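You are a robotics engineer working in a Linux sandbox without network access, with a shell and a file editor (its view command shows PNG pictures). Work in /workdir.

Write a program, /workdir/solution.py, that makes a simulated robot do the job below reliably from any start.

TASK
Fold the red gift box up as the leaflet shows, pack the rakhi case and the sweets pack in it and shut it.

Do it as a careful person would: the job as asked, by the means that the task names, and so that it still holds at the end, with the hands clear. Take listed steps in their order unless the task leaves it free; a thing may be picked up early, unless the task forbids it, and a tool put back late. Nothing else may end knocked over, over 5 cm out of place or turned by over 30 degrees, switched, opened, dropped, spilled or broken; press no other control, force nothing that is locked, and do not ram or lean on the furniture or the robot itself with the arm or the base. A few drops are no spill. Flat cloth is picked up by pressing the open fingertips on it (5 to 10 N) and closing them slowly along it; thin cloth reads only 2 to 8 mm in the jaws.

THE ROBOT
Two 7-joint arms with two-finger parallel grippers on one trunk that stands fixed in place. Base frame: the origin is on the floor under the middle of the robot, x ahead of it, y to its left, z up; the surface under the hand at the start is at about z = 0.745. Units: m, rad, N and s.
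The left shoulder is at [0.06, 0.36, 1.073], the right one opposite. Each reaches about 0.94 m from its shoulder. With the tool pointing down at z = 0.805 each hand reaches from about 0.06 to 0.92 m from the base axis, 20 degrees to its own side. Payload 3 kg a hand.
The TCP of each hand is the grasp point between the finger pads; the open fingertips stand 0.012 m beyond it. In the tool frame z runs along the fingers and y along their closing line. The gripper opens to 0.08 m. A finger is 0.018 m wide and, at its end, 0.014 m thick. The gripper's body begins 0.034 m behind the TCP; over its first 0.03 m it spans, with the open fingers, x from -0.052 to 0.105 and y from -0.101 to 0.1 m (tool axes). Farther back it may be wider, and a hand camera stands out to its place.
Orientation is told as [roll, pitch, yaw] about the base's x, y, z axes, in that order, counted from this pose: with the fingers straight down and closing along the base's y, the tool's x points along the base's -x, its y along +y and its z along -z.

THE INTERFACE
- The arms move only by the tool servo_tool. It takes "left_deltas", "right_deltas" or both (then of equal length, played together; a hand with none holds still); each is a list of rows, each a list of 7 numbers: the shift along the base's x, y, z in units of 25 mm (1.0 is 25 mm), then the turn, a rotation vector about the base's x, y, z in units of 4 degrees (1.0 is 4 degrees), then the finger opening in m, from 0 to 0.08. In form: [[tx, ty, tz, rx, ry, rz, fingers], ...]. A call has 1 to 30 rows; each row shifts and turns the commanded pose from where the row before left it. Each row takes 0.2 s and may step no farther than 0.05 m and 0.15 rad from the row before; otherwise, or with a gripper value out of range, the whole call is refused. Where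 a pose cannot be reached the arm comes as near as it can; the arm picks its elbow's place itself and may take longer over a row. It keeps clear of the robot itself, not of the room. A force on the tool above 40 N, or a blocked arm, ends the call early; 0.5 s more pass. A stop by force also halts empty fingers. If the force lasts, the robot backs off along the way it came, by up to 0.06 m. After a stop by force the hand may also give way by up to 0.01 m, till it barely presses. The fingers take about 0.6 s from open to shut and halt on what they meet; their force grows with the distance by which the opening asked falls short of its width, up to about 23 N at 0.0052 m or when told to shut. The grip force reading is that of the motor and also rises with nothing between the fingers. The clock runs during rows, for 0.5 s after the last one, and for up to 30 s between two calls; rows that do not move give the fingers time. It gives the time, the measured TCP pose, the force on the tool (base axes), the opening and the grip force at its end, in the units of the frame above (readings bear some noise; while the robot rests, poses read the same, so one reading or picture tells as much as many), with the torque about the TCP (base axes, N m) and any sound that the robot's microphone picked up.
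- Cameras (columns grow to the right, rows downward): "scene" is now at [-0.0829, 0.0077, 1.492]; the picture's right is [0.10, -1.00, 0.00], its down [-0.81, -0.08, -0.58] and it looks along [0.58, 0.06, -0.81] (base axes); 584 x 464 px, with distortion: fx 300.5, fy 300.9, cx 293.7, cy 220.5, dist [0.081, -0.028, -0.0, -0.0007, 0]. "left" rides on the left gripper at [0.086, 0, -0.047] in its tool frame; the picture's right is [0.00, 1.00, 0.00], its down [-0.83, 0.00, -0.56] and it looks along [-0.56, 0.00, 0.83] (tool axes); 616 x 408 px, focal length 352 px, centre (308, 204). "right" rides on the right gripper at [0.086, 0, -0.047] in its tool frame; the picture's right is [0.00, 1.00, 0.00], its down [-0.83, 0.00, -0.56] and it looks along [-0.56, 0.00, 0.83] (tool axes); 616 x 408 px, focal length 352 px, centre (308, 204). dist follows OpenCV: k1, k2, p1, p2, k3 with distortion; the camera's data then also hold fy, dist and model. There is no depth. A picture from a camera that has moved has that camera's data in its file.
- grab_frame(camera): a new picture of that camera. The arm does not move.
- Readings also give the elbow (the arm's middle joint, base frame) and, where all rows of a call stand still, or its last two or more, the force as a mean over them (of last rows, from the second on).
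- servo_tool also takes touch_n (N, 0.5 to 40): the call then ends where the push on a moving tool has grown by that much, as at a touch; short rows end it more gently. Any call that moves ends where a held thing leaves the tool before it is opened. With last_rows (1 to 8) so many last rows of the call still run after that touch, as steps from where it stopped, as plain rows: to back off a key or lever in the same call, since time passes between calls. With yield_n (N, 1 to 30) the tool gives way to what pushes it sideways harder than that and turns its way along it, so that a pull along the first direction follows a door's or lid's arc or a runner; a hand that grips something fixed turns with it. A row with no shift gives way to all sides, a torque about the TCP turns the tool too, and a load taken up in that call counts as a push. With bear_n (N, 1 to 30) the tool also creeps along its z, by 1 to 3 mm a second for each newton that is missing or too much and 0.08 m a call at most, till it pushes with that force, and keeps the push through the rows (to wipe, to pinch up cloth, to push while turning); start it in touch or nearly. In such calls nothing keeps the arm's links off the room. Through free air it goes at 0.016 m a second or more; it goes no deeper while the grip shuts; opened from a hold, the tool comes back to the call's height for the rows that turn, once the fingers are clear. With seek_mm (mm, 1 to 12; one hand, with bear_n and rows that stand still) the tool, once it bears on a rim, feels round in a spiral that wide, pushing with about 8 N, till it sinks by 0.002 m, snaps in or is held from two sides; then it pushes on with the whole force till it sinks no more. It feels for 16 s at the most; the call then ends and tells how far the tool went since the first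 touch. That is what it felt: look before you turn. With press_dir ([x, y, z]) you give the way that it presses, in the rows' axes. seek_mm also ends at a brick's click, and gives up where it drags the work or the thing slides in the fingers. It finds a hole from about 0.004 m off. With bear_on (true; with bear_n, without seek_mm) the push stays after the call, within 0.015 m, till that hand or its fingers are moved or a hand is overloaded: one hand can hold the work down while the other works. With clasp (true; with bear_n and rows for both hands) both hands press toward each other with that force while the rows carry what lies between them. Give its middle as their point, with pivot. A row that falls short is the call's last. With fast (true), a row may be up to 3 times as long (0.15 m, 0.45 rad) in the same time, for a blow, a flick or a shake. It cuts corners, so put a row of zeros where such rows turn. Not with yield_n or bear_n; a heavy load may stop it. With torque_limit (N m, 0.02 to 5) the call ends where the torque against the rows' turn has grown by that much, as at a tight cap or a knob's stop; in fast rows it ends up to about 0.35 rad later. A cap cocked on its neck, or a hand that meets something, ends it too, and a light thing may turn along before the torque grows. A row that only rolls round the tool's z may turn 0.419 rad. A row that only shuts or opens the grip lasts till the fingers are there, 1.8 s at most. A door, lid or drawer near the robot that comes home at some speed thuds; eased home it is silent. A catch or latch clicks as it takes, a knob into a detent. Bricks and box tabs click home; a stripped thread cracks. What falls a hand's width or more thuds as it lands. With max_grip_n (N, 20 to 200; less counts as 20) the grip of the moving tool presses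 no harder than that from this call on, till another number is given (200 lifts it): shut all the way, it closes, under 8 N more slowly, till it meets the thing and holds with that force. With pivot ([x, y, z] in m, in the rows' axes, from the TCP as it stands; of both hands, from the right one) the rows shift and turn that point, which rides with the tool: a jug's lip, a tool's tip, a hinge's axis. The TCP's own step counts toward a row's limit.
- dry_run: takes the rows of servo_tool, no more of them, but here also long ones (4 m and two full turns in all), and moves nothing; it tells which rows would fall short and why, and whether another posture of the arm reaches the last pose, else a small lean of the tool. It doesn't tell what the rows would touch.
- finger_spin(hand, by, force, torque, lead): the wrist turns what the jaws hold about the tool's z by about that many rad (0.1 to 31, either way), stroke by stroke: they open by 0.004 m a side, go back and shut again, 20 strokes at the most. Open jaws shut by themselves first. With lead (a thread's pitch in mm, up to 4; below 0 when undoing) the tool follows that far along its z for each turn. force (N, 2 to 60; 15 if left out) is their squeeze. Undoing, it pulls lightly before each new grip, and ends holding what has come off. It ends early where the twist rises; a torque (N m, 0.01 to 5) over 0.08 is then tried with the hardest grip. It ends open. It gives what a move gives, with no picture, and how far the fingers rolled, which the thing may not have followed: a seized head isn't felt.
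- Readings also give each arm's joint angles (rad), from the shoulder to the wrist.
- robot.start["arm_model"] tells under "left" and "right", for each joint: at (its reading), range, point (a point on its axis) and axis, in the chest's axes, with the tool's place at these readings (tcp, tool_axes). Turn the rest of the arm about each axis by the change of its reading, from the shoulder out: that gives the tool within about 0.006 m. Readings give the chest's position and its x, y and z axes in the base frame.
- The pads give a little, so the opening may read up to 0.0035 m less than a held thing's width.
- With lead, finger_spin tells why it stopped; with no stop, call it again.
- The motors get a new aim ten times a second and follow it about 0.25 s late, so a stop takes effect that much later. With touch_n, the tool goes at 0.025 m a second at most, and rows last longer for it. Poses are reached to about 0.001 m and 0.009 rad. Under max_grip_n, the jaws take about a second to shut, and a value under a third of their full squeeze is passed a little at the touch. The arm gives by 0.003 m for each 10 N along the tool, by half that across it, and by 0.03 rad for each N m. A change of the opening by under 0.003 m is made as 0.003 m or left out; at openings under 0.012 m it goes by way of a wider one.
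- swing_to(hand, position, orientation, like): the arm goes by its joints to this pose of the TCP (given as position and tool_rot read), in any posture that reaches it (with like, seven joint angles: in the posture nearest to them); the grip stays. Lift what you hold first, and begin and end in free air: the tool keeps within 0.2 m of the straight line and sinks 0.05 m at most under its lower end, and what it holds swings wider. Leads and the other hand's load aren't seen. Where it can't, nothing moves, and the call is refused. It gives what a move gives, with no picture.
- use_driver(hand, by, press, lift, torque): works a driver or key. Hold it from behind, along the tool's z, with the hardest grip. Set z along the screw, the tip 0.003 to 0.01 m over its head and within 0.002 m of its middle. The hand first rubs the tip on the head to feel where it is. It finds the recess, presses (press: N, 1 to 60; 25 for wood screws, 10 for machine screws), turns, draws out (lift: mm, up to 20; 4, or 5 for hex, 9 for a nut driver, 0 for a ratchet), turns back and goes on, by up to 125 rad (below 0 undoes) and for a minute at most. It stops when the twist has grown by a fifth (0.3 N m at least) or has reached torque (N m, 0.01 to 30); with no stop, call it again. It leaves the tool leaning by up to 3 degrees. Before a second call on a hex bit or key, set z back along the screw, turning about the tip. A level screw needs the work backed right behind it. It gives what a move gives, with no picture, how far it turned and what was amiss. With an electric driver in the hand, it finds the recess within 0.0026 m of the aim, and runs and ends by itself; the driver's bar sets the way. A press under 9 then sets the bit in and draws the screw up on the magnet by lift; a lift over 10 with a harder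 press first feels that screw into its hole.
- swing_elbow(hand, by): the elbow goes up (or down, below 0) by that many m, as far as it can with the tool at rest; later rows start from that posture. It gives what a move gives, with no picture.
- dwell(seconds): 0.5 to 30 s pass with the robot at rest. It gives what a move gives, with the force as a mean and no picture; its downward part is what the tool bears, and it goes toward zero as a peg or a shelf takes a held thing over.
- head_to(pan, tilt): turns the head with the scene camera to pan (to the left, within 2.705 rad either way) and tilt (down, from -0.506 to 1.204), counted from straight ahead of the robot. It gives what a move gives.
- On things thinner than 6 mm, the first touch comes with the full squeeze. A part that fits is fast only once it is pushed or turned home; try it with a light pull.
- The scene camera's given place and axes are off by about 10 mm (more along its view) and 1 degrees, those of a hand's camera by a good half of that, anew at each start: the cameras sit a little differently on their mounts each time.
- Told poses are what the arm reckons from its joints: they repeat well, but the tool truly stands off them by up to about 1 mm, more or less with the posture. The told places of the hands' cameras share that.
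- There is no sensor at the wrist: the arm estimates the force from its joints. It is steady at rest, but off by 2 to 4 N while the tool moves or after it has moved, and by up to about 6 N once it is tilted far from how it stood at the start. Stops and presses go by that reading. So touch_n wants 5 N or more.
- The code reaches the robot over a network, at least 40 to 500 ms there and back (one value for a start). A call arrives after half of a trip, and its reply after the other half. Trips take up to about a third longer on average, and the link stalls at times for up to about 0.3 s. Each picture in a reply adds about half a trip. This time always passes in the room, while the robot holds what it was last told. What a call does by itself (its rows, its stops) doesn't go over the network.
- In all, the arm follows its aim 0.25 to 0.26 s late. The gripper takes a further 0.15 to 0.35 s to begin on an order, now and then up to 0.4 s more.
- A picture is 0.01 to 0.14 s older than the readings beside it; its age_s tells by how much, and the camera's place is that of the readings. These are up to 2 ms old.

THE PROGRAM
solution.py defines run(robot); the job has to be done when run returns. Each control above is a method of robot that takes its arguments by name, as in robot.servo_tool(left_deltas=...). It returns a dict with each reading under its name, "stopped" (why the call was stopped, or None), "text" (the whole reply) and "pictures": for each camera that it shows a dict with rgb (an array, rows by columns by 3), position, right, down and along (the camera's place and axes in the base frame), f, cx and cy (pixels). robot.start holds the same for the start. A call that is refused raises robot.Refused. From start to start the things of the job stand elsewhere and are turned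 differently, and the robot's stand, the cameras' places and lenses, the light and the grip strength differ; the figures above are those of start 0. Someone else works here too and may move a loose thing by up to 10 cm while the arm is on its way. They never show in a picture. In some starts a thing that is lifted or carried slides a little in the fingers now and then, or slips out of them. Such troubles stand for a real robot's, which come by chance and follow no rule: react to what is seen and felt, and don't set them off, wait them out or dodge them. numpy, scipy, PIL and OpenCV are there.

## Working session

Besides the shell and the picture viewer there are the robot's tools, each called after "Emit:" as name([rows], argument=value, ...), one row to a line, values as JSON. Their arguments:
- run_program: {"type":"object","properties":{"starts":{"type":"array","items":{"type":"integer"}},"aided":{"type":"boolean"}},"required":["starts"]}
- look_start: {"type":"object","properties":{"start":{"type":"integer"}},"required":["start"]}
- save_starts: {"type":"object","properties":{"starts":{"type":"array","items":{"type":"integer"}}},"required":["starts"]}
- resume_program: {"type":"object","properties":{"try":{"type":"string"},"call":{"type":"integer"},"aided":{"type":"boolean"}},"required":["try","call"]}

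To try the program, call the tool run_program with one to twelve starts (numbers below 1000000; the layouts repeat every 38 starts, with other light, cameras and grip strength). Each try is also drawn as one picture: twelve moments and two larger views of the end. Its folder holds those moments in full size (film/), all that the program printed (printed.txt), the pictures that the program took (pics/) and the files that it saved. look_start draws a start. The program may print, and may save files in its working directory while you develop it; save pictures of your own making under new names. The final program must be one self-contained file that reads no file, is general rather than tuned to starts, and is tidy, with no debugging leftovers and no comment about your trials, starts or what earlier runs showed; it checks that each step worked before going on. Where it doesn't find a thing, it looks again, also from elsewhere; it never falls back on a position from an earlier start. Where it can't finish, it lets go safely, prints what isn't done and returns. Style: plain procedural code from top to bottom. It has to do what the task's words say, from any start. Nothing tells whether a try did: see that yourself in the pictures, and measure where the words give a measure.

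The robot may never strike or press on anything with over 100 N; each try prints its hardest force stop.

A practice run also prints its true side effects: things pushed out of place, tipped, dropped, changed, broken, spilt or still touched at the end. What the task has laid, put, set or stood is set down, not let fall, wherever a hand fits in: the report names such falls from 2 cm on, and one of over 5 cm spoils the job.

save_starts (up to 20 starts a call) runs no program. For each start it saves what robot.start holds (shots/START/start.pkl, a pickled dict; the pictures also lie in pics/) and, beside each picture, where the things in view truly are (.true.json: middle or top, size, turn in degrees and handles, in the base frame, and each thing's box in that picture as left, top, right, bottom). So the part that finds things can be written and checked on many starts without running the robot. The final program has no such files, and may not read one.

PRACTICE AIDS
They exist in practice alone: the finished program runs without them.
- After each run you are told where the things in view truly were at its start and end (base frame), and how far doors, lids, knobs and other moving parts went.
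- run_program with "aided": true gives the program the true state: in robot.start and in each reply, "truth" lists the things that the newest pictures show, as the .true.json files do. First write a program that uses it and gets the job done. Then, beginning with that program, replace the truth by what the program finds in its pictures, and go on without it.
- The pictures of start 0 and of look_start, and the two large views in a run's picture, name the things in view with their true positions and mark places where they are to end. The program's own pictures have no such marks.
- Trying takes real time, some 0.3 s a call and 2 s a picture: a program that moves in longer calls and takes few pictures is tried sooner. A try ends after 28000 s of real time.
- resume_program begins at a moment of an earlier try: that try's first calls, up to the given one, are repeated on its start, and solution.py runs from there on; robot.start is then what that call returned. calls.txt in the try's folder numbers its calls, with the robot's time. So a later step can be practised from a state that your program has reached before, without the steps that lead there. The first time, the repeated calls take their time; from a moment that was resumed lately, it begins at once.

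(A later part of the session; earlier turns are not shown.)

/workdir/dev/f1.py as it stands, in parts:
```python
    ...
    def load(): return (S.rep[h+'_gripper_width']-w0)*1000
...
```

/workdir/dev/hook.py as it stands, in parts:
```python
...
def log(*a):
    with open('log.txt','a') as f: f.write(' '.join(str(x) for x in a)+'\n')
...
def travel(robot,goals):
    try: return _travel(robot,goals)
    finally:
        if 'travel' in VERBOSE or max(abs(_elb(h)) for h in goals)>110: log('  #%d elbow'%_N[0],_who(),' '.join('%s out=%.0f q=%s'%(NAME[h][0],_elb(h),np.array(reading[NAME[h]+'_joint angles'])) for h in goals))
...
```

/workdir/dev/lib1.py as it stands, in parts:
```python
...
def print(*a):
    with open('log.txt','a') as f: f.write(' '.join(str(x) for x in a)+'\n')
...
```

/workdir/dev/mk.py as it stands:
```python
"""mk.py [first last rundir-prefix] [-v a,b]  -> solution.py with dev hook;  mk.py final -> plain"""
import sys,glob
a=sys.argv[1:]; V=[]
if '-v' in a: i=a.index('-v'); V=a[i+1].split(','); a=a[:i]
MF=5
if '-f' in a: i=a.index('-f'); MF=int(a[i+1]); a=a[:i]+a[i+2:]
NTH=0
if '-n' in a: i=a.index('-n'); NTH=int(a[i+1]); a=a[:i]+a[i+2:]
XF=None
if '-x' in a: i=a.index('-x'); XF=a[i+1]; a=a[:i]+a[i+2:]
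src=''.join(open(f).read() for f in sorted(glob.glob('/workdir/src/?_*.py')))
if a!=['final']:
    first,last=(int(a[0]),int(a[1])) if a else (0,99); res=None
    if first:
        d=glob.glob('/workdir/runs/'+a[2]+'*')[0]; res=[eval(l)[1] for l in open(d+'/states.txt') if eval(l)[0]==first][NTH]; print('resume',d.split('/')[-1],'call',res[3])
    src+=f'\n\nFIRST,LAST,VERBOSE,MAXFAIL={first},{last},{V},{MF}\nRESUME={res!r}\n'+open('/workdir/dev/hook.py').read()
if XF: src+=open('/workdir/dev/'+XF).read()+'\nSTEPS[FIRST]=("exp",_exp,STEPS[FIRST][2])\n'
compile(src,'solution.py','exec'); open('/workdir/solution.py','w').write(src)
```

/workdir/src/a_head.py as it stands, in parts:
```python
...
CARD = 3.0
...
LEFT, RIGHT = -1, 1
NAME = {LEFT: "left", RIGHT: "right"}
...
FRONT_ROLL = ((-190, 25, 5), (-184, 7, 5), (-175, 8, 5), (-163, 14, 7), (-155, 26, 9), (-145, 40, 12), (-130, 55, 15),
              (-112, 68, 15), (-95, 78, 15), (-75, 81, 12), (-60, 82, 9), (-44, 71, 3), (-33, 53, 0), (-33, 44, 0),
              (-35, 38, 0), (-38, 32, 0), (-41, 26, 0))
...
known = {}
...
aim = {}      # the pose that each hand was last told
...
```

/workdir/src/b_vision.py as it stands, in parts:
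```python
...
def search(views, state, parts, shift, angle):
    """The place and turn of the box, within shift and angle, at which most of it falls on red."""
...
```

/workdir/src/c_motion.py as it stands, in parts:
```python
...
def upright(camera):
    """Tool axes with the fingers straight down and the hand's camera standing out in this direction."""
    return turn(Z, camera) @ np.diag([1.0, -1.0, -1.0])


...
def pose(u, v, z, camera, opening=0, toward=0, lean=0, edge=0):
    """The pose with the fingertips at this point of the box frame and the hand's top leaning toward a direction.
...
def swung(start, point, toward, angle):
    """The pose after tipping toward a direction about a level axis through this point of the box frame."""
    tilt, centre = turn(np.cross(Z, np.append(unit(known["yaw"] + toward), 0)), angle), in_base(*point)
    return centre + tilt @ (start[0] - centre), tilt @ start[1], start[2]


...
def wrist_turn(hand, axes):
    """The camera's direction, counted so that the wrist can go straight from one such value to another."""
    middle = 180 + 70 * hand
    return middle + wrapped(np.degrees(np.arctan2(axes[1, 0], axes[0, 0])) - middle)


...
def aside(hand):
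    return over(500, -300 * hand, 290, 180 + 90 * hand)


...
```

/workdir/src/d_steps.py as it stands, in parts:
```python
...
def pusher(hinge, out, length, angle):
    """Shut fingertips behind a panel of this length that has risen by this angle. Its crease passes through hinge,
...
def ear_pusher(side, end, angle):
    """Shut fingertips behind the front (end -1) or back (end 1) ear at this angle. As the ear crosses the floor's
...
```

Emit:
run_program(starts=[0,3,5,10,17,22], aided=true)

```text
start 0: the program ran to its end; ended at 1061 s after 579 calls; force stops 1, the hardest at 40 N; side effects: none; picture: runs/070_start0/film.png
truly, at the start (base frame, m): red gift box middle [0.451, 0.09, 0.746], turned -141.0 degrees; rakhi case middle [0.43, 0.299, 0.754], turned -178.0 degrees; red gift box inside top [0.452, 0.089, 0.748], turned -141.0 degrees; sweets pack middle [0.466, -0.248, 0.754], turned 23.0 degrees; red gift box right lid wing middle [0.503, -0.121, 0.746], turned to 0.0 degrees (shut 90.0, open 0.0); red gift box lid middle [0.573, -0.059, 0.746], turned to 0.0 degrees (shut 90.0, open 0.0); red gift box right back ear middle [0.433, -0.052, 0.746], turned to 0.0 degrees (shut 90.0, open 0.0); red gift box lid flap middle [0.63, -0.128, 0.746], turned to 0.0 degrees (shut 90.0, open 0.0); red gift box left front ear middle [0.466, 0.235, 0.746], turned to -0.0 degrees (shut 90.0, open 0.0); red gift box back wall middle [0.514, 0.014, 0.746], turned to -0.0 degrees (shut 90.0, open 0.0); red gift box inner wall middle [0.355, 0.207, 0.746], turned to 0.0 degrees (shut 90.0, open 0.0); red gift box wall top middle [0.371, 0.187, 0.746], turned to -0.0 degrees (shut 90.0, open 0.0); red gift box front wall middle [0.387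, 0.167, 0.746], turned to -0.0 degrees (shut 90.0, open 0.0); red gift box left lid wing middle [0.648, -0.001, 0.746], turned to 0.0 degrees (shut 90.0, open 0.0); red gift box right side middle [0.37, 0.024, 0.746], turned to 0.0 degrees (shut 90.0, open 0.0); red gift box left side middle [0.531, 0.157, 0.746], turned to 0.0 degrees (shut 90.0, open 0.0)
truly, at the end (base frame, m): red gift box wall top middle [0.442, 0.133, 0.792], turned to 87.1 degrees (shut 90.0, open 0.0); red gift box lid flap middle [0.442, 0.125, 0.773], turned to 86.7 degrees (shut 90.0, open 0.0); red gift box front wall middle [0.442, 0.136, 0.769], turned to 89.3 degrees (shut 90.0, open 0.0); red gift box back wall middle [0.443, -0.018, 0.769], turned to 87.2 degrees (shut 90.0, open 0.0); red gift box inner wall middle [0.442, 0.129, 0.77], turned to 91.9 degrees (shut 90.0, open 0.0); red gift box lid middle [0.442, 0.052, 0.791], turned to 92.8 degrees (shut 90.0, open 0.0); red gift box right lid wing middle [0.366, 0.055, 0.774], turned to 94.5 degrees (shut 90.0, open 0.0); red gift box left lid wing middle [0.518, 0.056, 0.774], turned to 94.1 degrees (shut 90.0, open 0.0); red gift box left side middle [0.524, 0.06, 0.769], turned to 89.9 degrees (shut 90.0, open 0.0); red gift box right side middle [0.361, 0.059, 0.769], turned to 90.1 degrees (shut 90.0, open 0.0); orange t-shirt middle [0.671, 0.455, 0.777], its own corners (two of the hem, then the upper outer ends) [[0.592, 0.45, 0.746], [0.664, 0.458, 0.746], [0.72, 0.356, 0.746], [0.616, 0.532, 0.746]], the middle of its top edge [0.755, 0.432, 0.75], 20% lying open
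truly, parts that move: red gift box right lid wing turns from 90 (shut) to 0 (open) degrees: 0 at the start, 0 to 161.1 on the way, 94.5 at the end; red gift box lid turns from 90 (shut) to 0 (open) degrees: 0 at the start, -1.4 to 92.8 on the way, 92.8 at the end; red gift box right back ear turns from 90 (shut) to 0 (open) degrees: 0 at the start, -45.3 to 156.9 on the way, 89.4 at the end; red gift box lid flap turns from 90 (shut) to 0 (open) degrees: 0 at the start, 0 to 108.2 on the way, 86.7 at the end; red gift box left front ear turns from 90 (shut) to 0 (open) degrees: -0 at the start, -41.5 to 151.5 on the way, 89.6 at the end; red gift box back wall turns from 90 (shut) to 0 (open) degrees: -0 at the start, -1.5 to 90.6 on the way, 87.2 at the end; red gift box inner wall turns from 90 (shut) to 0 (open) degrees: 0 at the start, -0.1 to 107.7 on the way, 91.9 at the end; red gift box wall top turns from 90 (shut) to 0 (open) degrees: -0 at the start, -0 to 98.4 on the way, 87.1 at the end
Trouble while raising the sides: stopped in row 7 (right hand): the force on the tool passed its limit at 40 N (the readings are from after the stop); the commanded pose is now the measured one.
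Trouble while packing the gifts: stopped in row 3 (left hand): the force on the tool changed by as much as was asked; the commanded pose now lies on the row's line, as far along as the tool got.
The box is folded, packed and shut.

start 3: the program ran to its end; ended at 662 s after 343 calls; force stops 1, the hardest at 42 N; side effects: none; picture: runs/070_start3/film.png
truly, at the start (base frame, m): red gift box middle [0.686, 0.069, 0.746], turned 117.0 degrees; rakhi case middle [0.654, 0.327, 0.754], turned -16.0 degrees; red gift box inside top [0.684, 0.068, 0.748], turned 117.0 degrees; sweets pack middle [0.652, -0.281, 0.754], turned 94.0 degrees; red gift box right back ear middle [0.551, 0.117, 0.746], turned to 0.0 degrees (shut 90.0, open 0.0); red gift box left lid wing middle [0.554, -0.104, 0.746], turned to 0.0 degrees (shut 90.0, open 0.0); red gift box right side middle [0.639, 0.162, 0.746], turned to 0.0 degrees (shut 90.0, open 0.0); red gift box lid flap middle [0.434, -0.059, 0.746], turned to 0.0 degrees (shut 90.0, open 0.0); red gift box right lid wing middle [0.468, 0.064, 0.746], turned to 0.0 degrees (shut 90.0, open 0.0); red gift box lid middle [0.513, -0.018, 0.746], turned to 0.0 degrees (shut 90.0, open 0.0); red gift box left back ear middle [0.645, -0.068, 0.746], turned to 0.0 degrees (shut 90.0, open 0.0); red gift box right front ear middle [0.729, 0.208, 0.746], turned to -0.0 degrees (shut 90.0, open 0.0); red gift box back wall middle [0.597, 0.024, 0.746], turned to -0.0 degrees (shut 90.0, open 0.0); red gift box front wall middle [0.774, 0.114, 0.746], turned to -0.0 degrees (shut 90.0, open 0.0); red gift box wall top middle [0.797, 0.126, 0.746], turned to -0.0 degrees (shut 90.0, open 0.0); red gift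 box left side middle [0.733, -0.024, 0.746], turned to 0.0 degrees (shut 90.0, open 0.0)
truly, at the end (base frame, m): red gift box middle [0.56, 0.058, 0.747], turned -68.0 degrees; rakhi case middle [0.519, 0.375, 0.754], turned 0.0 degrees; red gift box inside top [0.562, 0.058, 0.748], turned -68.0 degrees; sweets pack middle [0.517, -0.375, 0.754], turned 0.0 degrees; red gift box left side middle [0.527, 0.14, 0.768], turned to 70.6 degrees (shut 90.0, open 0.0); red gift box left back ear middle [0.605, 0.146, 0.776], turned to 85.4 degrees (shut 90.0, open 0.0); red gift box left front ear middle [0.466, 0.087, 0.777], turned to 83.7 degrees (shut 90.0, open 0.0); red gift box inner wall middle [0.475, 0.024, 0.803], turned to 52.1 degrees (shut 90.0, open 0.0); red gift box left lid wing middle [0.707, 0.219, 0.747], turned to 1.1 degrees (shut 90.0, open 0.0); red gift box right front ear middle [0.512, -0.028, 0.777], turned to 83.2 degrees (shut 90.0, open 0.0); red gift box wall top middle [0.461, 0.018, 0.784], turned to 32.2 degrees (shut 90.0, open 0.0); red gift box back wall middle [0.652, 0.095, 0.747], turned to 0.1 degrees (shut 90.0, open 0.0); red gift box front wall middle [0.475, 0.024, 0.764], turned to 49.4 degrees (shut 90.0, open 0.0); red gift box right side middle [0.593, -0.025, 0.768], turned to 71.1 degrees (shut 90.0, open 0.0); red gift box right back ear middle [0.654, 0.026, 0.776], turned to 84.5 degrees (shut 90.0, open 0.0); red gift box lid middle [0.739, 0.13, 0.747], turned to -0.2 degrees (shut 90.0, open 0.0)
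truly, parts that move: red gift box right back ear turns from 90 (shut) to 0 (open) degrees: 0 at the start, -34.5 to 151.7 on the way, 84.5 at the end; red gift box left lid wing turns from 90 (shut) to 0 (open) degrees: 0 at the start, 0 to 1.6 on the way, 1.1 at the end; red gift box right side turns from 90 (shut) to 0 (open) degrees: 0 at the start, 0 to 148.1 on the way, 71.1 at the end; red gift box lid flap turns from 90 (shut) to 0 (open) degrees: 0 at the start, 0 to 0.1 on the way, 0.1 at the end; red gift box right lid wing turns from 90 (shut) to 0 (open) degrees: 0 at the start, 0 to 1.6 on the way, 1.3 at the end; red gift box lid turns from 90 (shut) to 0 (open) degrees: 0 at the start, -0.3 to 0.6 on the way, -0.2 at the end; red gift box left back ear turns from 90 (shut) to 0 (open) degrees: 0 at the start, -28.3 to 154 on the way, 85.4 at the end; red gift box right front ear turns from 90 (shut) to 0 (open) degrees: -0 at the start, -34.6 to 149.1 on the way, 83.2 at the end
Trouble while rolling the front wall: a hand could not reach its place.
Trouble while rolling the front wall: stopped in row 24 (right hand): the force on the tool passed its limit at 42 N (the readings are from after the stop); the commanded pose is now the measured one.
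Trouble while rolling the front wall: stopped in row 3 (right hand): the held thing left the tool; the commanded pose is now the measured one.
Trouble while rolling the front wall: the box has moved.
Not done: rolling the front wall, creasing the lid, raising the back wall, folding the wings, folding the flap, packing the gifts, shutting the lid, end.

start 5: the program ran to its end; ended at 1166 s after 563 calls; force stops 0; side effects: none; picture: runs/070_start5/film.png
truly, at the start (base frame, m): red gift box middle [0.508, 0.017, 0.746], turned -72.0 degrees; rakhi case middle [0.454, 0.237, 0.754], turned -113.0 degrees; red gift box inside top [0.509, 0.018, 0.748], turned -72.0 degrees; sweets pack middle [0.437, -0.257, 0.754], turned -73.0 degrees; orange t-shirt middle [0.671, 0.405, 0.777], its own corners (two of the hem, then the upper outer ends) [[0.592, 0.4, 0.746], [0.664, 0.408, 0.746], [0.72, 0.306, 0.746], [0.616, 0.482, 0.746]], the middle of its top edge [0.755, 0.382, 0.75], 20% lying open; red gift box left lid wing middle [0.666, 0.167, 0.746], turned to 0.0 degrees (shut 90.0, open 0.0); red gift box left back ear middle [0.57, 0.146, 0.746], turned to 0.0 degrees (shut 90.0, open 0.0); red gift box left side middle [0.476, 0.117, 0.746], turned to 0.0 degrees (shut 90.0, open 0.0); red gift box lid middle [0.692, 0.076, 0.746], turned to 0.0 degrees (shut 90.0, open 0.0); red gift box back wall middle [0.602, 0.048, 0.746], turned to -0.0 degrees (shut 90.0, open 0.0); red gift box lid flap middle [0.777, 0.103, 0.746], turned to 0.0 degrees (shut 90.0, open 0.0); red gift box right front ear middle [0.442, -0.113, 0.746], turned to -0.0 degrees (shut 90.0, open 0.0); red gift box right side middle [0.539, -0.082, 0.746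], turned to 0.0 degrees (shut 90.0, open 0.0); red gift box left front ear middle [0.379, 0.086, 0.746], turned to -0.0 degrees (shut 90.0, open 0.0); red gift box right back ear middle [0.633, -0.052, 0.746], turned to 0.0 degrees (shut 90.0, open 0.0); red gift box right lid wing middle [0.723, -0.013, 0.746], turned to 0.0 degrees (shut 90.0, open 0.0)
truly, at the end (base frame, m): red gift box wall top middle [0.438, 0.135, 0.792], turned to 86.5 degrees (shut 90.0, open 0.0); red gift box lid flap middle [0.438, 0.127, 0.776], turned to 87.6 degrees (shut 90.0, open 0.0); red gift box front wall middle [0.438, 0.138, 0.769], turned to 89.3 degrees (shut 90.0, open 0.0); red gift box back wall middle [0.438, -0.016, 0.769], turned to 87.1 degrees (shut 90.0, open 0.0); red gift box inner wall middle [0.438, 0.131, 0.77], turned to 92.6 degrees (shut 90.0, open 0.0); red gift box lid middle [0.438, 0.054, 0.793], turned to 91.7 degrees (shut 90.0, open 0.0); red gift box left lid wing middle [0.514, 0.057, 0.776], turned to 93.4 degrees (shut 90.0, open 0.0); red gift box right lid wing middle [0.362, 0.057, 0.776], turned to 95.2 degrees (shut 90.0, open 0.0); red gift box left side middle [0.519, 0.061, 0.769], turned to 89.9 degrees (shut 90.0, open 0.0); red gift box right side middle [0.356, 0.061, 0.769], turned to 90.0 degrees (shut 90.0, open 0.0); orange t-shirt middle [0.671, 0.405, 0.777], its own corners (two of the hem, then the upper outer ends) [[0.592, 0.4, 0.746], [0.664, 0.408, 0.746], [0.72, 0.306, 0.746], [0.616, 0.482, 0.746]], the middle of its top edge [0.755, 0.382, 0.75], 20% lying open
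truly, parts that move: red gift box left lid wing turns from 90 (shut) to 0 (open) degrees: 0 at the start, 0 to 158.7 on the way, 93.4 at the end; red gift box left back ear turns from 90 (shut) to 0 (open) degrees: 0 at the start, -34.5 to 153.1 on the way, 89.4 at the end; red gift box left side turns from 90 (shut) to 0 (open) degrees: 0 at the start, 0 to 148.1 on the way, 89.9 at the end; red gift box lid turns from 90 (shut) to 0 (open) degrees: 0 at the start, -1.3 to 91.7 on the way, 91.7 at the end; red gift box back wall turns from 90 (shut) to 0 (open) degrees: -0 at the start, -1.5 to 90.6 on the way, 87.1 at the end; red gift box lid flap turns from 90 (shut) to 0 (open) degrees: 0 at the start, 0 to 108.7 on the way, 87.6 at the end; red gift box right front ear turns from 90 (shut) to 0 (open) degrees: -0 at the start, -36.3 to 149.1 on the way, 89.6 at the end; red gift box right side turns from 90 (shut) to 0 (open) degrees: 0 at the start, 0 to 148.5 on the way, 90 at the end
Trouble while packing the gifts: stopped in row 3 (left hand): the force on the tool changed by as much as was asked; the commanded pose now lies on the row's line, as far along as the tool got.
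The box is folded, packed and shut.

start 10: the program ran to its end; ended at 118 s after 72 calls; force stops 0; side effects: none; picture: runs/070_start10/film.png
truly, at the start (base frame, m): red gift box middle [0.578, -0.122, 0.746], turned -117.0 degrees; rakhi case middle [0.588, 0.156, 0.754], turned 135.0 degrees; red gift box inside top [0.58, -0.123, 0.748], turned -117.0 degrees; sweets pack middle [0.593, -0.324, 0.754], turned -61.0 degrees; red gift box right side middle [0.531, -0.215, 0.746], turned to 0.0 degrees (shut 90.0, open 0.0); red gift box right front ear middle [0.441, -0.169, 0.746], turned to -0.0 degrees (shut 90.0, open 0.0); red gift box right back ear middle [0.62, -0.259, 0.746], turned to 0.0 degrees (shut 90.0, open 0.0); red gift box front wall middle [0.49, -0.077, 0.746], turned to -0.0 degrees (shut 90.0, open 0.0); red gift box wall top middle [0.467, -0.066, 0.746], turned to -0.0 degrees (shut 90.0, open 0.0); orange t-shirt middle [0.771, 0.354, 0.777], its own corners (two of the hem, then the upper outer ends) [[0.692, 0.35, 0.746], [0.764, 0.358, 0.746], [0.82, 0.256, 0.746], [0.716, 0.431, 0.746]], the middle of its top edge [0.855, 0.332, 0.75], 20% lying open; red gift box inner wall middle [0.444, -0.054, 0.746], turned to 0.0 degrees (shut 90.0, open 0.0); red gift box back wall middle [0.667, -0.167, 0.746], turned to -0.0 degrees (shut 90.0, open 0.0); red gift box left front ear middle [0.534, 0.017, 0.746], turned to -0.0 degrees (shut 90.0, open 0.0); red gift box left side middle [0.625, -0.029, 0.746], turned to 0.0 degrees (shut 90.0, open 0.0); red gift box right lid wing middle [0.711, -0.294, 0.746], turned to 0.0 degrees (shut 90.0, open 0.0); red gift box left back ear middle [0.713, -0.074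, 0.746], turned to 0.0 degrees (shut 90.0, open 0.0)
truly, at the end (base frame, m): red gift box middle [0.578, -0.122, 0.746], turned -117.0 degrees; rakhi case middle [0.467, 0.374, 0.754], turned -180.0 degrees; red gift box inside top [0.58, -0.123, 0.748], turned -117.0 degrees; sweets pack middle [0.469, -0.376, 0.754], turned 180.0 degrees; red gift box left back ear middle [0.713, -0.074, 0.746], turned to 0.0 degrees (shut 90.0, open 0.0); red gift box left lid wing middle [0.796, -0.126, 0.746], turned to 0.0 degrees (shut 90.0, open 0.0); red gift box right back ear middle [0.62, -0.259, 0.746], turned to 0.0 degrees (shut 90.0, open 0.0); red gift box right lid wing middle [0.711, -0.294, 0.746], turned to 0.0 degrees (shut 90.0, open 0.0); red gift box left side middle [0.625, -0.029, 0.746], turned to 0.0 degrees (shut 90.0, open 0.0); red gift box back wall middle [0.667, -0.167, 0.746], turned to -0.0 degrees (shut 90.0, open 0.0); red gift box lid middle [0.751, -0.209, 0.746], turned to 0.0 degrees (shut 90.0, open 0.0); red gift box right side middle [0.531, -0.215, 0.746], turned to 0.0 degrees (shut 90.0, open 0.0); gift box leaflet middle [0.995, -0.145, 0.878], turned -90.0 degrees; red gift box lid flap middle [0.831, -0.249, 0.746], turned to 0.0 degrees (shut 90.0, open 0.0); red gift box left front ear middle [0.534, 0.017, 0.746], turned to -0.0 degrees (shut 90.0, open 0.0); red gift box front wall middle [0.49, -0.077, 0.746], turned to -0.0 degrees (shut 90.0, open 0.0)
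truly, parts that move: red gift box right side turns from 90 (shut) to 0 (open) degrees: 0 at the start, 0 to 0 on the way, 0 at the end; red gift box right front ear turns from 90 (shut) to 0 (open) degrees: -0 at the start, -0 to -0 on the way, -0 at the end; red gift box right back ear turns from 90 (shut) to 0 (open) degrees: 0 at the start, 0 to 0 on the way, 0 at the end; red gift box front wall turns from 90 (shut) to 0 (open) degrees: -0 at the start, -0 to -0 on the way, -0 at the end; red gift box wall top turns from 90 (shut) to 0 (open) degrees: -0 at the start, -0 to -0 on the way, -0 at the end; red gift box inner wall turns from 90 (shut) to 0 (open) degrees: 0 at the start, 0 to 0 on the way, 0 at the end; red gift box back wall turns from 90 (shut) to 0 (open) degrees: -0 at the start, -0 to -0 on the way, -0 at the end; red gift box left front ear turns from 90 (shut) to 0 (open) degrees: -0 at the start, -0 to -0 on the way, -0 at the end
Trouble while laying the blank straight: a hand could not reach its place.
Trouble while laying the blank straight: a hand could not reach its place.
Trouble while laying the blank straight: a hand could not reach its place.
Trouble while laying the blank straight: a hand could not reach its place.
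Not done: laying the blank straight, raising the sides, turning the ears in, rolling the front wall, creasing the lid, raising the back wall, folding the wings, folding the flap, packing the gifts, shutting the lid, end.

start 17: the program ran to its end; ended at 1305 s after 647 calls; force stops 1, the hardest at 40 N; side effects: none; picture: runs/070_start17/film.png
truly, at the start (base frame, m): red gift box middle [0.537, 0.01, 0.746], turned -75.0 degrees; rakhi case middle [0.573, 0.309, 0.754], turned 91.0 degrees; red gift box inside top [0.538, 0.01, 0.748], turned -75.0 degrees; sweets pack middle [0.575, -0.242, 0.754], turned -21.0 degrees; red gift box left back ear middle [0.604, 0.136, 0.746], turned to 0.0 degrees (shut 90.0, open 0.0); red gift box right front ear middle [0.466, -0.118, 0.746], turned to -0.0 degrees (shut 90.0, open 0.0); red gift box left lid wing middle [0.701, 0.152, 0.746], turned to 0.0 degrees (shut 90.0, open 0.0); red gift box right side middle [0.564, -0.091, 0.746], turned to 0.0 degrees (shut 90.0, open 0.0); red gift box left side middle [0.509, 0.11, 0.746], turned to 0.0 degrees (shut 90.0, open 0.0); orange t-shirt middle [0.771, 0.454, 0.777], its own corners (two of the hem, then the upper outer ends) [[0.692, 0.45, 0.746], [0.764, 0.458, 0.746], [0.82, 0.356, 0.746], [0.716, 0.531, 0.746]], the middle of its top edge [0.855, 0.432, 0.75], 20% lying open; red gift box front wall middle [0.441, -0.017, 0.746], turned to -0.0 degrees (shut 90.0, open 0.0); red gift box wall top middle [0.416, -0.023, 0.746], turned to -0.0 degrees (shut 90.0, open 0.0); red gift box inner wall middle [0.392, -0.03, 0.746], turned to 0.0 degrees (shut 90.0, open 0.0); red gift box lid middle [0.723, 0.061, 0.746], turned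 to 0.0 degrees (shut 90.0, open 0.0); red gift box back wall middle [0.633, 0.036, 0.746], turned to -0.0 degrees (shut 90.0, open 0.0); red gift box right back ear middle [0.659, -0.064, 0.746], turned to 0.0 degrees (shut 90.0, open 0.0)
truly, at the end (base frame, m): red gift box wall top middle [0.47, 0.135, 0.792], turned to 87.2 degrees (shut 90.0, open 0.0); red gift box lid flap middle [0.47, 0.127, 0.777], turned to 87.7 degrees (shut 90.0, open 0.0); red gift box front wall middle [0.47, 0.139, 0.769], turned to 89.3 degrees (shut 90.0, open 0.0); red gift box back wall middle [0.472, -0.016, 0.769], turned to 87.1 degrees (shut 90.0, open 0.0); red gift box inner wall middle [0.47, 0.131, 0.77], turned to 91.9 degrees (shut 90.0, open 0.0); red gift box lid middle [0.471, 0.055, 0.793], turned to 91.6 degrees (shut 90.0, open 0.0); red gift box right lid wing middle [0.395, 0.057, 0.776], turned to 94.5 degrees (shut 90.0, open 0.0); red gift box left lid wing middle [0.546, 0.059, 0.776], turned to 95.3 degrees (shut 90.0, open 0.0); red gift box left side middle [0.552, 0.063, 0.769], turned to 89.7 degrees (shut 90.0, open 0.0); red gift box right side middle [0.389, 0.061, 0.769], turned to 89.5 degrees (shut 90.0, open 0.0); orange t-shirt middle [0.771, 0.454, 0.777], its own corners (two of the hem, then the upper outer ends) [[0.692, 0.45, 0.746], [0.764, 0.458, 0.746], [0.82, 0.356, 0.746], [0.716, 0.531, 0.746]], the middle of its top edge [0.855, 0.432, 0.75], 20% lying open
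truly, parts that move: red gift box left back ear turns from 90 (shut) to 0 (open) degrees: 0 at the start, -40.4 to 154.3 on the way, 89.4 at the end; red gift box right front ear turns from 90 (shut) to 0 (open) degrees: -0 at the start, -35.9 to 151.1 on the way, 89.6 at the end; red gift box left lid wing turns from 90 (shut) to 0 (open) degrees: 0 at the start, 0 to 162.3 on the way, 95.3 at the end; red gift box right side turns from 90 (shut) to 0 (open) degrees: 0 at the start, 0 to 148.4 on the way, 89.5 at the end; red gift box left side turns from 90 (shut) to 0 (open) degrees: 0 at the start, 0 to 149.5 on the way, 89.7 at the end; red gift box front wall turns from 90 (shut) to 0 (open) degrees: -0 at the start, -0 to 90.6 on the way, 89.3 at the end; red gift box wall top turns from 90 (shut) to 0 (open) degrees: -0 at the start, -0 to 98.5 on the way, 87.2 at the end; red gift box inner wall turns from 90 (shut) to 0 (open) degrees: 0 at the start, -0.4 to 107.7 on the way, 91.9 at the end
Trouble while creasing the lid: stopped in row 10 (left hand): the force on the tool passed its limit at 40 N (the readings are from after the stop); the commanded pose is now the measured one.
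Trouble while creasing the lid: a hand could not reach its place.
The box is folded, packed and shut.

start 22: the program ran to its end; ended at 745 s after 341 calls; force stops 0; side effects: none; picture: runs/070_start22/film.png
truly, at the start (base frame, m): red gift box middle [0.568, -0.075, 0.746], turned -62.0 degrees; rakhi case middle [0.61, 0.304, 0.754], turned -78.0 degrees; red gift box inside top [0.57, -0.074, 0.748], turned -62.0 degrees; sweets pack middle [0.645, -0.256, 0.754], turned 82.0 degrees; red gift box right front ear middle [0.527, -0.215, 0.746], turned to -0.0 degrees (shut 90.0, open 0.0); red gift box right side middle [0.617, -0.167, 0.746], turned to 0.0 degrees (shut 90.0, open 0.0); red gift box front wall middle [0.48, -0.121, 0.746], turned to -0.0 degrees (shut 90.0, open 0.0); red gift box wall top middle [0.457, -0.133, 0.746], turned to -0.0 degrees (shut 90.0, open 0.0); red gift box inner wall middle [0.435, -0.145, 0.746], turned to 0.0 degrees (shut 90.0, open 0.0); red gift box right back ear middle [0.704, -0.121, 0.746], turned to 0.0 degrees (shut 90.0, open 0.0); red gift box left back ear middle [0.607, 0.063, 0.746], turned to 0.0 degrees (shut 90.0, open 0.0); red gift box left lid wing middle [0.698, 0.1, 0.746], turned to 0.0 degrees (shut 90.0, open 0.0); red gift box back wall middle [0.656, -0.029, 0.746], turned to -0.0 degrees (shut 90.0, open 0.0); red gift box left side middle [0.52, 0.017, 0.746], turned to 0.0 degrees (shut 90.0, open 0.0); red gift box left front ear middle [0.43, -0.031, 0.746], turned to -0.0 degrees (shut 90.0, open 0.0); red gift box right lid wing middle [0.786, -0.067, 0.746], turned to 0.0 degrees (shut 90.0, open 0.0)
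truly, at the end (base frame, m): red gift box middle [0.587, 0.0, 0.747], turned -88.0 degrees; rakhi case middle [0.52, 0.376, 0.754], turned 0.0 degrees; red gift box inside top [0.589, 0.0, 0.748], turned -88.0 degrees; sweets pack middle [0.52, -0.376, 0.754], turned 0.0 degrees; red gift box left side middle [0.584, 0.083, 0.769], turned to 85.7 degrees (shut 90.0, open 0.0); red gift box left front ear middle [0.51, 0.052, 0.771], turned to 85.5 degrees (shut 90.0, open 0.0); red gift box right side middle [0.59, -0.083, 0.769], turned to 86.1 degrees (shut 90.0, open 0.0); red gift box right front ear middle [0.514, -0.057, 0.771], turned to 85.7 degrees (shut 90.0, open 0.0); red gift box inner wall middle [0.479, -0.004, 0.81], turned to 1.4 degrees (shut 90.0, open 0.0); red gift box left back ear middle [0.659, 0.06, 0.771], turned to 88.6 degrees (shut 90.0, open 0.0); red gift box wall top middle [0.481, -0.004, 0.785], turned to 32.6 degrees (shut 90.0, open 0.0); red gift box right back ear middle [0.663, -0.055, 0.771], turned to 87.8 degrees (shut 90.0, open 0.0); red gift box front wall middle [0.496, -0.003, 0.764], turned to 50.3 degrees (shut 90.0, open 0.0); orange t-shirt middle [0.821, 0.455, 0.777], its own corners (two of the hem, then the upper outer ends) [[0.742, 0.45, 0.746], [0.814, 0.458, 0.746], [0.87, 0.356, 0.746], [0.766, 0.532, 0.746]], the middle of its top edge [0.905, 0.432, 0.75], 20% lying open
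truly, parts that move: red gift box right front ear turns from 90 (shut) to 0 (open) degrees: -0 at the start, -31.8 to 151.5 on the way, 85.7 at the end; red gift box right side turns from 90 (shut) to 0 (open) degrees: 0 at the start, 0 to 147.5 on the way, 86.1 at the end; red gift box front wall turns from 90 (shut) to 0 (open) degrees: -0 at the start, -0 to 90.6 on the way, 50.3 at the end; red gift box wall top turns from 90 (shut) to 0 (open) degrees: -0 at the start, -0 to 63.1 on the way, 32.6 at the end; red gift box inner wall turns from 90 (shut) to 0 (open) degrees: 0 at the start, -0.2 to 12.1 on the way, 1.4 at the end; red gift box right back ear turns from 90 (shut) to 0 (open) degrees: 0 at the start, -31.8 to 155.7 on the way, 87.8 at the end; red gift box left back ear turns from 90 (shut) to 0 (open) degrees: 0 at the start, -42.1 to 157 on the way, 88.6 at the end; red gift box left lid wing turns from 90 (shut) to 0 (open) degrees: 0 at the start, 0 to 1.6 on the way, 1.3 at the end
Trouble while making room: stopped in row 2 (left hand): the force on the tool changed by as much as was asked; the commanded pose now lies on the row's line, as far along as the tool got.
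Trouble while rolling the front wall: a hand could not reach its place.
Trouble while rolling the front wall: a hand could not reach its place.
Trouble while rolling the front wall: a hand could not reach its place.
Trouble while rolling the front wall: the box has moved.
Not done: rolling the front wall, creasing the lid, raising the back wall, folding the wings, folding the flap, packing the gifts, shutting the lid, end.
```

```bash
cd /workdir; for s in 0 3; do echo "#### $s"; sed -E 's/  +/ /g; s/\[ /[/g' runs/070_start$s/log.txt | cut -c1-230 | grep -v 'survey ok=0.[789]'; done
```

```text
#### 0
== step 0 look_around t=0 call=0 
== step 1 clear_table t=48 call=31 
== step 2 square_up t=93 call=61 
== step 3 raise_sides t=109 call=71 
 STOP #151 fold<raise_sides stopped in row 7 (right hand): the force on the tool passed its limit at 40 N (t [-0.06, 0.45, 0.52, 2.52, 0.68, 0.14, -1.89] [0.42, 0.54, 0.22, 2.3, -0.34, 0.33, -0.59]
FAIL #151 RuntimeError('stopped in row 7 (right hand): the force on the tool passed its limit at 40 N (the readings are from after the stop); the commanded pose is now the measured one')
== step 3 raise_sides t=270 call=158 LS=12 RS=89 RFE=-22 RBE=-22
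== step 4 turn_ears_in t=337 call=195 LS=89 LFE=-19 LBE=-19
 #209 glance left [-1.3 0.9 -0.1] box(458,13,-93) err(0.3,-0.2,-0.4)
== step 5 roll_front t=446 call=247 LFE=84 RFE=84 LBE=87 RBE=88
 NOTE #291 jaws<roll_front heard: click, click
== step 6 crease_lid t=537 call=300 LFE=90 RFE=90 FW=89 WT=87 IW=92
 #321 glance right [1.3 -0.3 -0.1] box(402,-2,-90) err(0.6,0.1,-0.2)
 #342 glance right [1.9 0.6 0.2] box(403,-1,-90) err(1.0,0.5,0.1)
== step 7 raise_back t=661 call=376 WT=84 IW=94 LW=18 RW=18 FL=13
== step 8 fold_wings t=705 call=395 BW=35
== step 9 fold_flap t=783 call=433 BW=33 LW=95 RW=95
== step 10 pack_all t=893 call=486 WT=83 IW=96 BW=37 FL=63
 #489 pack left rakhi case None 
 STOP #503 pack<pack_all stopped in row 3 (left hand): the force on the tool changed by as much as was as [0.41, 0.49, 0.36, 2.4, -0.56, 0.32, -0.31] [0.32, -0.29, -0.18, 2.44, -0.06, 0.98, -1.38]
FAIL #503 RuntimeError("stopped in row 3 (left hand): the force on the tool changed by as much as was asked; the commanded pose now lies on the row's line, as far along as the tool got")
== step 10 pack_all t=933 call=510 
 #516 pack right sweets pack None 
== step 11 shut_lid t=980 call=539 BW=35
== step 12 <lambda> t=1061 call=579 LBE=89 RBE=89 WT=87 IW=92 BW=87 LID=93 FL=87
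END t=1061 box(442,60,-180) err(-0.1,-0.5,0.4) LS=90 RS=90 LFE=90 RFE=90 LBE=89 RBE=89 FW=89 WT=87 IW=92 BW=87 LID=93 LW=94 RW=94 FL=87 edge 247.0
#### 3
== step 0 look_around t=0 call=0 
== step 1 clear_table t=49 call=31 
== step 2 square_up t=100 call=62 
== step 3 raise_sides t=151 call=92 
 #110 glance left [-1.3 -0.3 0. ] box(558,11,-93) err(-0.9,-0.3,0.5)
 #127 glance left [-1.3 0.2 -0. ] box(558,16,-93) err(-0.5,0.1,-0.4)
 #146 glance left [-1.2 0.1 0. ] box(558,17,-93) err(-0.7,-0.3,-0.2)
== step 4 turn_ears_in t=368 call=200 LS=87 RS=88 LFE=-13 RFE=-16 LBE=-13 RBE=-16
== step 5 roll_front t=481 call=252 LFE=84 RFE=83 LBE=86 RBE=85
 #280 glance right [-1.3 0.9 -0.1] box(558,16,-93) err(0.0,0.1,-0.1)
 NOTE #283 roll_front right hand out of reach, approached as far as the arm can: row 9 (row 9: the arm would meet the other arm; short by 0.005 m and 0.035 rad)
FAIL #283 RuntimeError('a hand could not reach its place')
#289 t=549 survey ok=0.10 box(560,21,-94) err(-49.5,-2.4,-10.3) FW=50/48 WT=70/6 IW=70/1 0.7s
== step 5 roll_front t=570 call=301 LS=85 RS=86 FW=47 WT=6
 STOP #311 roll_front stopped in row 24 (right hand): the force on the tool passed its limit at 42 N ( [0.31, 0.82, 0.17, 1.72, -0.2, 0.62, -0.97] [0.31, 0.46, 0.27, 2.28, -0.35, 0.41, -0.7]
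FAIL #311 RuntimeError('stopped in row 24 (right hand): the force on the tool passed its limit at 42 N (the readings are from after the stop); the commanded pose is now the measured one')
#317 t=604 survey ok=0.42 box(565,-1,-87) err(-31.5,-1.7,-0.3) FW=91/52 WT=90/30 IW=90/28 0.7s
== step 5 roll_front t=604 call=317 FW=52 WT=30 IW=28
 STOP #331 roll_front stopped in row 3 (right hand): the held thing left the tool; the commanded pose [0.28, 0.88, 0.18, 1.6, -0.22, 0.69, -0.95] [0.17, 0.64, 0.36, 2.12, -0.48, 0.46, -0.72]
FAIL #331 RuntimeError('stopped in row 3 (right hand): the held thing left the tool; the commanded pose is now the measured one')
 NOTE #334 glide<travel heard: thud
#338 t=648 survey ok=0.07 box(591,51,-99) err(31.3,-7.4,-30.6) LS=85/71 RS=86/71 FW=81 WT=20/32 IW=20/52 0.7s
#338 t=648 survey ok=0.60 box(561,58,-68) err(1.0,0.4,0.0) LS=85/71 RS=86/71 FW=47 WT=42/32 IW=43/52 0.7s
FAIL in recover #340 RuntimeError('the box has moved')
END t=662 box(561,58,-68) err(1.0,0.4,0.0) LS=71 RS=71 LFE=84 RFE=83 LBE=85 RBE=84 FW=49 WT=32 IW=52 BW=0 LID=-0 LW=1 RW=1 FL=0 edge 399.0
```

```bash
cd /workdir && for s in 5 10 17 22; do echo "#### $s"; sed -E 's/  +/ /g; s/\[ /[/g' runs/070_start$s/log.txt | cut -c1-230 | grep -v 'survey ok=0.[789]' | grep -v '^== step'; done
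```

```text
#### 5
 #186 glance left [1.8 -0.9 -0.1] box(458,6,-90) err(1.6,-0.4,-0.5)
 NOTE #275 jaws<roll_front heard: click, click
 #287 glance right [-1.2 0.1 -0.1] box(453,4,-91) err(0.3,0.0,0.3)
 #326 glance right [2.3 0.4 -0.1] box(404,-2,-90) err(1.4,0.3,-0.5)
 #341 glance right [-1.6 0.3 -0.1] box(402,-1,-90) err(-0.6,0.8,-0.3)
 #347 glance left [1.5 -0.6 -0.2] box(404,-2,-90) err(1.9,0.2,0.5)
 #362 glance right [-1.8 -0.1 -0. ] box(402,-1,-90) err(-1.1,0.2,-0.4)
 #473 pack left rakhi case None 
 STOP #487 pack<pack_all stopped in row 3 (left hand): the force on the tool changed by as much as was as [0.41, 0.49, 0.36, 2.4, -0.55, 0.33, -0.31] [0.33, -0.28, -0.18, 2.44, -0.06, 0.99, -1.39]
FAIL #487 RuntimeError("stopped in row 3 (left hand): the force on the tool changed by as much as was asked; the commanded pose now lies on the row's line, as far along as the tool got")
 #500 pack right sweets pack None 
 #525 glance right [-1.4 0.1 -0. ] box(391,-2,-90) err(-0.4,0.9,-0.3)
END t=1165 box(438,61,-180) err(0.1,0.1,-0.1) LS=90 RS=90 LFE=90 RFE=90 LBE=89 RBE=89 FW=89 WT=86 IW=93 BW=87 LID=92 LW=93 RW=95 FL=88 edge 243.0
#### 10
 NOTE #64 glide<travel left hand out of reach, approached as far as the arm can: row 13 (row 13: the arm is stretched; short by 0.028 m and 0.035 rad)
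FAIL #64 RuntimeError('a hand could not reach its place')
 NOTE #66 let_go<recover left hand out of reach, approached as far as the arm can: row 4 (row 4: the arm is stretched; short by 0.006 m and 0.0 rad)
FAIL in recover #66 RuntimeError('a hand could not reach its place')
 NOTE #68 let_go<recover left hand out of reach, approached as far as the arm can: row 5 (row 5: the arm is stretched; short by 0.006 m and 0.0 rad)
FAIL in recover #68 RuntimeError('a hand could not reach its place')
 NOTE #70 let_go<recover left hand out of reach, approached as far as the arm can: row 3 (row 3: the arm is stretched; short by 0.006 m and 0.0 rad)
FAIL in recover #70 RuntimeError('a hand could not reach its place')
 NOTE #72 let_go left hand out of reach, approached as far as the arm can: row 4 (row 4: the arm is stretched; short by 0.006 m and 0.0 rad)
END t=118 box(580,-122,-117) err(1.8,-0.4,0.3) LS=0 RS=0 LFE=-0 RFE=-0 LBE=0 RBE=0 FW=-0 WT=-0 IW=0 BW=-0 LID=0 LW=0 RW=0 FL=0 edge 349.0
#### 17
 #89 glance left [-1.4 -0.1 -0. ] box(511,-4,-89) err(-0.5,-0.8,0.2)
 #166 glance left [-1.3 -0.6 0.1] box(509,-0,-88) err(0.1,-0.4,-0.1)
 #218 glance right [-0.3 1.7 -0. ] box(509,2,-88) err(0.9,1.0,0.9)
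 #258 glance right [-0.4 1.7 -0.2] box(510,-1,-88) err(0.1,0.2,0.4)
 NOTE #274 jaws<roll_front heard: click, click
 #304 glance right [1.5 0.2 0.2] box(441,-1,-89) err(0.4,-1.6,-0.3)
 #325 glance right [1.2 -0.6 0. ] box(442,-1,-89) err(1.2,-0.8,-0.3)
 STOP #333 tip_box<crease_lid stopped in row 10 (left hand): the force on the tool passed its limit at 40 N (t [0.55, 0.29, 0.2, 2.58, -0.06, 0.32, -0.76] [0.44, 0.72, 0.02, 1.35, -0.01, 1.07, -2.7]
FAIL #333 RuntimeError('stopped in row 10 (left hand): the force on the tool passed its limit at 40 N (the readings are from after the stop); the commanded pose is now the measured one')
 #359 glance right [2.3 -0.1 0.1] box(442,-0,-89) err(1.5,-1.2,-0.2)
 NOTE #384 tip_box<crease_lid left hand out of reach, approached as far as the arm can: row 18 (row 18: the arm would meet the other arm; short by 0.011 m and 0.035 rad)
FAIL #384 RuntimeError('a hand could not reach its place')
 NOTE #385 let_go<recover heard: thud
 #427 glance right [-0.2 1.8 -0.1] box(438,-1,-90) err(0.4,1.0,-0.0)
 #448 glance right [-0.4 1.5 -0.1] box(439,0,-90) err(0.1,0.2,0.3)
 #505 glance right [0.5 1.5 -0.1] box(439,0,-90) err(0.4,0.1,0.0) TILT33
 #539 glance right [2.1 -0.4 -0.1] box(473,59,-179) err(2.2,-0.4,0.6) TILT33
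 #559 pack left rakhi case None 
 #585 pack right sweets pack None 
 #610 glance right [-0.4 1.3 -0.1] box(432,0,-90) err(0.7,0.2,0.2)
END t=1304 box(471,61,-179) err(0.0,-0.8,-0.0) LS=90 RS=90 LFE=90 RFE=90 LBE=89 RBE=89 FW=89 WT=87 IW=92 BW=87 LID=92 LW=95 RW=94 FL=88 edge 349.0
#### 22
 STOP #43 clear_table stopped in row 2 (left hand): the force on the tool changed by as much as was as [0.24, 0.44, -0.2, 2.48, 0.38, 0.25, -0.33] [0.08, -0.28, 0.05, 2.44, 0.02, 0.98, -1.44]
FAIL #43 RuntimeError("stopped in row 2 (left hand): the force on the tool changed by as much as was asked; the commanded pose now lies on the row's line, as far along as the tool got")
 #265 glance right [-1.5 -0.6 -0. ] box(567,-12,-86) err(-0.7,0.6,0.1)
 NOTE #268 roll_front right hand out of reach, approached as far as the arm can: row 16 (row 16: the arm would meet the other arm; short by 0.005 m and 0.017 rad)
FAIL #268 RuntimeError('a hand could not reach its place')
#275 t=602 survey ok=0.21 box(565,-15,-81) err(-60.0,-9.2,-1.8) FW=60/50 WT=30/33 IW=30/1 0.7s
 #277 glance right [-1.5 1.8 0. ] box(623,-3,-79) err(-1.6,3.2,-0.4)
 NOTE #297 roll_front right hand out of reach, approached as far as the arm can: row 8 (row 8: the arm would meet the other arm; short by 0.003 m and 0.017 rad)
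FAIL #297 RuntimeError('a hand could not reach its place')
#303 t=662 survey ok=0.48 box(582,2,-86) err(-19.0,-0.4,0.5) FW=75/50 WT=9/33 IW=9/1 0.7s
 #305 glance right [-1. 1.8 -0. ] box(600,5,-87) err(-0.6,2.8,0.5)
 #322 glance right [-1.3 0. -0.1] box(564,-1,-91) err(-0.6,1.1,0.5)
 NOTE #325 roll_front right hand out of reach, approached as far as the arm can: row 8 (row 8: the arm would meet the other arm; short by 0.004 m and 0.017 rad)
FAIL #325 RuntimeError('a hand could not reach its place')
FAIL #338 RuntimeError('the box has moved')
END t=744 box(590,1,-88) err(2.7,0.8,0.0) LS=86 RS=86 LFE=86 RFE=86 LBE=89 RBE=88 FW=50 WT=33 IW=1 BW=-0 LID=0 LW=1 RW=1 FL=0 edge 399.0
```

```bash
cd /workdir && ls runs/070_start22/film runs/070_start3/film; sed -n '148,153p' runs/070_start0/calls.txt | cut -c1-200; python3 - <<'EOF'
import pickle,numpy as np
np.set_printoptions(precision=3,suppress=True)
s=pickle.load(open('/workdir/shots/22/start.pkl','rb'))
m=s['arm_model']
for h in ('left','right'):
    print(h); 
    for k,v in m[h].items():
        if k=='joints':
            for j in v: print('  ',j)
        else: print('  ',k,v)
EOF
ls dev
```

```text
runs/070_start22/film:
00_0s.png
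01_39s.png
02_65s.png
03_99s.png
04_128s.png
05_183s.png
06_230s.png
07_321s.png
08_445s.png
09_589s.png
10_654s.png
11_745s.png

runs/070_start3/film:
00_0s.png
01_22s.png
02_53s.png
03_75s.png
04_106s.png
05_136s.png
06_198s.png
07_250s.png
08_357s.png
09_453s.png
10_596s.png
11_662s.png
148 256.5 s grab_frame
149 257.9 s servo_tool
150 259.3 s servo_tool
151 261.1 s servo_tool
152 262.4 s servo_tool
153 264.0 s servo_tool
left
   at [0.10647, -0.08308, 0.12252, 2.25392, 0.01257, 0.97023, 0.22166]
   range [[-2.86234, 2.86234], [-1.72788, 1.72788], [-2.86234, 2.86234], [0.10472, 3.03687], [-2.86234, 2.86234], [-0.57596, 3.12414], [-3.64774, 2.07694]]
   point [[0.06, 0.36, 0.0], [0.06, 0.36, 0.0], [0.0339, 0.3628, 0.3149], [0.114, 0.3441, 0.3217], [0.4683, 0.2632, 0.1727], [0.4683, 0.2632, 0.1727], [0.5541, 0.2439, 0.0657]]
   axis [[0.0, 0.0, -1.0], [0.1063, 0.9943, 0.0], [0.0825, -0.0088, -0.9966], [0.2266, 0.9739, 0.0101], [-0.8048, 0.1813, 0.5652], [0.2196, 0.9756, -0.0002], [0.0001, 0.0002, 1.0]]
   slides [False, False, False, False, False, False, False]
   tcp [0.5541, 0.2439, -0.0343]
   tool_axes [[-1.0, -0.0002, 0.0001], [-0.0002, 1.0, -0.0002], [-0.0001, -0.0002, -1.0]]
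right
   at [0.07802, -0.01204, 0.07069, 2.31134, 0.0014, 0.84125, 0.14591]
   range [[-2.86234, 2.86234], [-1.72788, 1.72788], [-2.86234, 2.86234], [0.10472, 3.03687], [-2.86234, 2.86234], [-0.57596, 3.12414], [-3.64774, 2.07694]]
   point [[0.06, -0.36, 0.0], [0.06, -0.36, 0.0], [0.0562, -0.3603, 0.316], [0.1378, -0.3481, 0.317], [0.4755, -0.2977, 0.1229], [0.4755, -0.2977, 0.1229], [0.5626, -0.2847, 0.0159]]
   axis [[0.0, 0.0, 1.0], [-0.0779, 0.997, 0.0], [-0.012, -0.0009, 0.9999], [-0.1481, 0.989, -0.0009], [0.738, 0.11, -0.6658], [-0.1472, 0.9891, 0.0001], [0.0009, 0.0003, -1.0]]
   slides [False, False, False, False, False, False, False]
   tcp [0.5627, -0.2847, -0.0841]
   tool_axes [[-1.0, -0.0018, -0.0009], [-0.0018, 1.0, 0.0003], [0.0009, 0.0003, -1.0]]
callat.sh
e1.py
e10.py
e11.py
e12.py
e13.py
e14.py
e15.py
e16.py
e17.py
e18.py
e19.py
e2.py
e20.py
e21.py
e22.py
e23.py
e24.py
e25.py
e26.py
e27.py
e28.py
e3.py
e4.py
e5.py
e6.py
e7.py
e8.py
e9.py
f1.py
f2.py
f3.py
geo.py
hook.py
lg.sh
lib0.py
lib1.py
mk.py
mont.py
off.py
ortho.py
sh2.sh
show.sh
x1.py
```

```bash
cd /workdir
cat > dev/x2.py <<'EOF'

def _rows(hand,path):
    now=aim[hand]; out=[]
    for g in path:
        out.append([*((g[0]-now[0])/25).tolist(),*(Rotation.from_matrix(g[1]@now[1].T).as_rotvec(degrees=True)/4).tolist(),g[2]/1000]); now=g
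    return out
def _dry(robot,L,R,d):
    n=max(len(L),len(R)); P={}
    for h,p in ((LEFT,L),(RIGHT,R)):
        p=list(p)+[p[-1]]*(n-len(p)); p=[(g[0]+(0,h*d/2,0),g[1],g[2]) for g in p]
        hi=(p[0][0]+(0,-100*h,150),upright((wrist_turn(h,aim[h][1])+wrist_turn(h,p[0][1]))/2),p[0][2])
        P[h]=_rows(h,[hi,(p[0][0]+(0,-100*h,50),p[0][1],p[0][2])]+p)
    r=robot.dry_run(left_deltas=P[LEFT],right_deltas=P[RIGHT]); return r['text']
def _margin(robot,L,R):
    lo,hi=-64,128; last=''
    for i in range(5):
        m=(lo+hi)/2; t=_dry(robot,L,R,m)
        if 'short' in t and 'row' in t and ('meet' in t or 'stretch' in t or 'joint' in t): hi=m; last=t
        else: lo=m
    import re
    w=re.search(r'row \d+',last)
    return '%4.0f%s(%s)'%(lo,'' if 'meet' in last or not last else '!',w.group(0)[4:] if w else '')
def _tip(start,hinge,toward,top): return [swung(start,hinge,toward,a) for a in np.linspace(0,top,5)]
def _cfg():
    roll=[pose(54,v,z,0,40,-90,lean,-33.2) for v,z,lean in FRONT_ROLL[1::2]]
    return {
     'fold side':([pose(-50,0,CARD,180,80)],[pusher((81.5,0),0,45,a) for a in (10,60,105,146,165)]),
     'ear back':([pose(-58,0,CARD,180,80)],[ear_pusher(1,1,a) for a in (-45,45,105,160,175)]),
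     'ear front':([pose(-58,0,CARD,180,80)],[ear_pusher(1,-1,a) for a in (-45,45,105,150,166)]),
     'crease front':([pose(-60,-138,CARD,180,33)],_tip(pose(55,74,22,0,3),(0,-76.5,1.5),-90,35)),
     'roll':([pose(-60,85,CARD,180,80)],roll),
     'top':([pose(-58,-72,50,180)],[pose(54,-73,7,0,12)]),
    }
def _cfg2():
    return {
     'wing':(_tip(pose(-60,-73.2,20,180,10),(83,0,0),0,44),[pose(89,205,CARD,0,40)]),
     'flap':(_tip(pose(-60,-73.2,20,180,10),(0,264.8,1.5),90,34),[pose(40,277,CARD,90,30)]),
     'fold wing':([pose(-50,200,CARD,180,60)],[pusher((77,205),0,36.5,a) for a in (10,90,135,178)]),
    }
def _exp(robot):
    travel(robot,{h:aside(h) for h in NAME})
    known.update(x=460.,y=0.,yaw=-90.)
    log(_dry(robot,*_cfg()['roll'],0)); log(_dry(robot,*_cfg()['roll'],120))
    for f,xs in ((_cfg,(460,510,560)),(_cfg2,(400,440,490))):
        for name in f():
            o=[]
            for x in xs:
                known.update(x=x,y=0,yaw=-90); o.append(_margin(robot,*f()[name]))
            log(name,*o)
    for yaw in (-75,-60):
        for name in ('crease front','roll','top'):
            known.update(x=560,y=0,yaw=yaw); log(yaw,name,_margin(robot,*_cfg()[name]))
    raise SystemExit
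EOF
python3 dev/mk.py 0 0 -x x2.py
```

```text
(no output)
```

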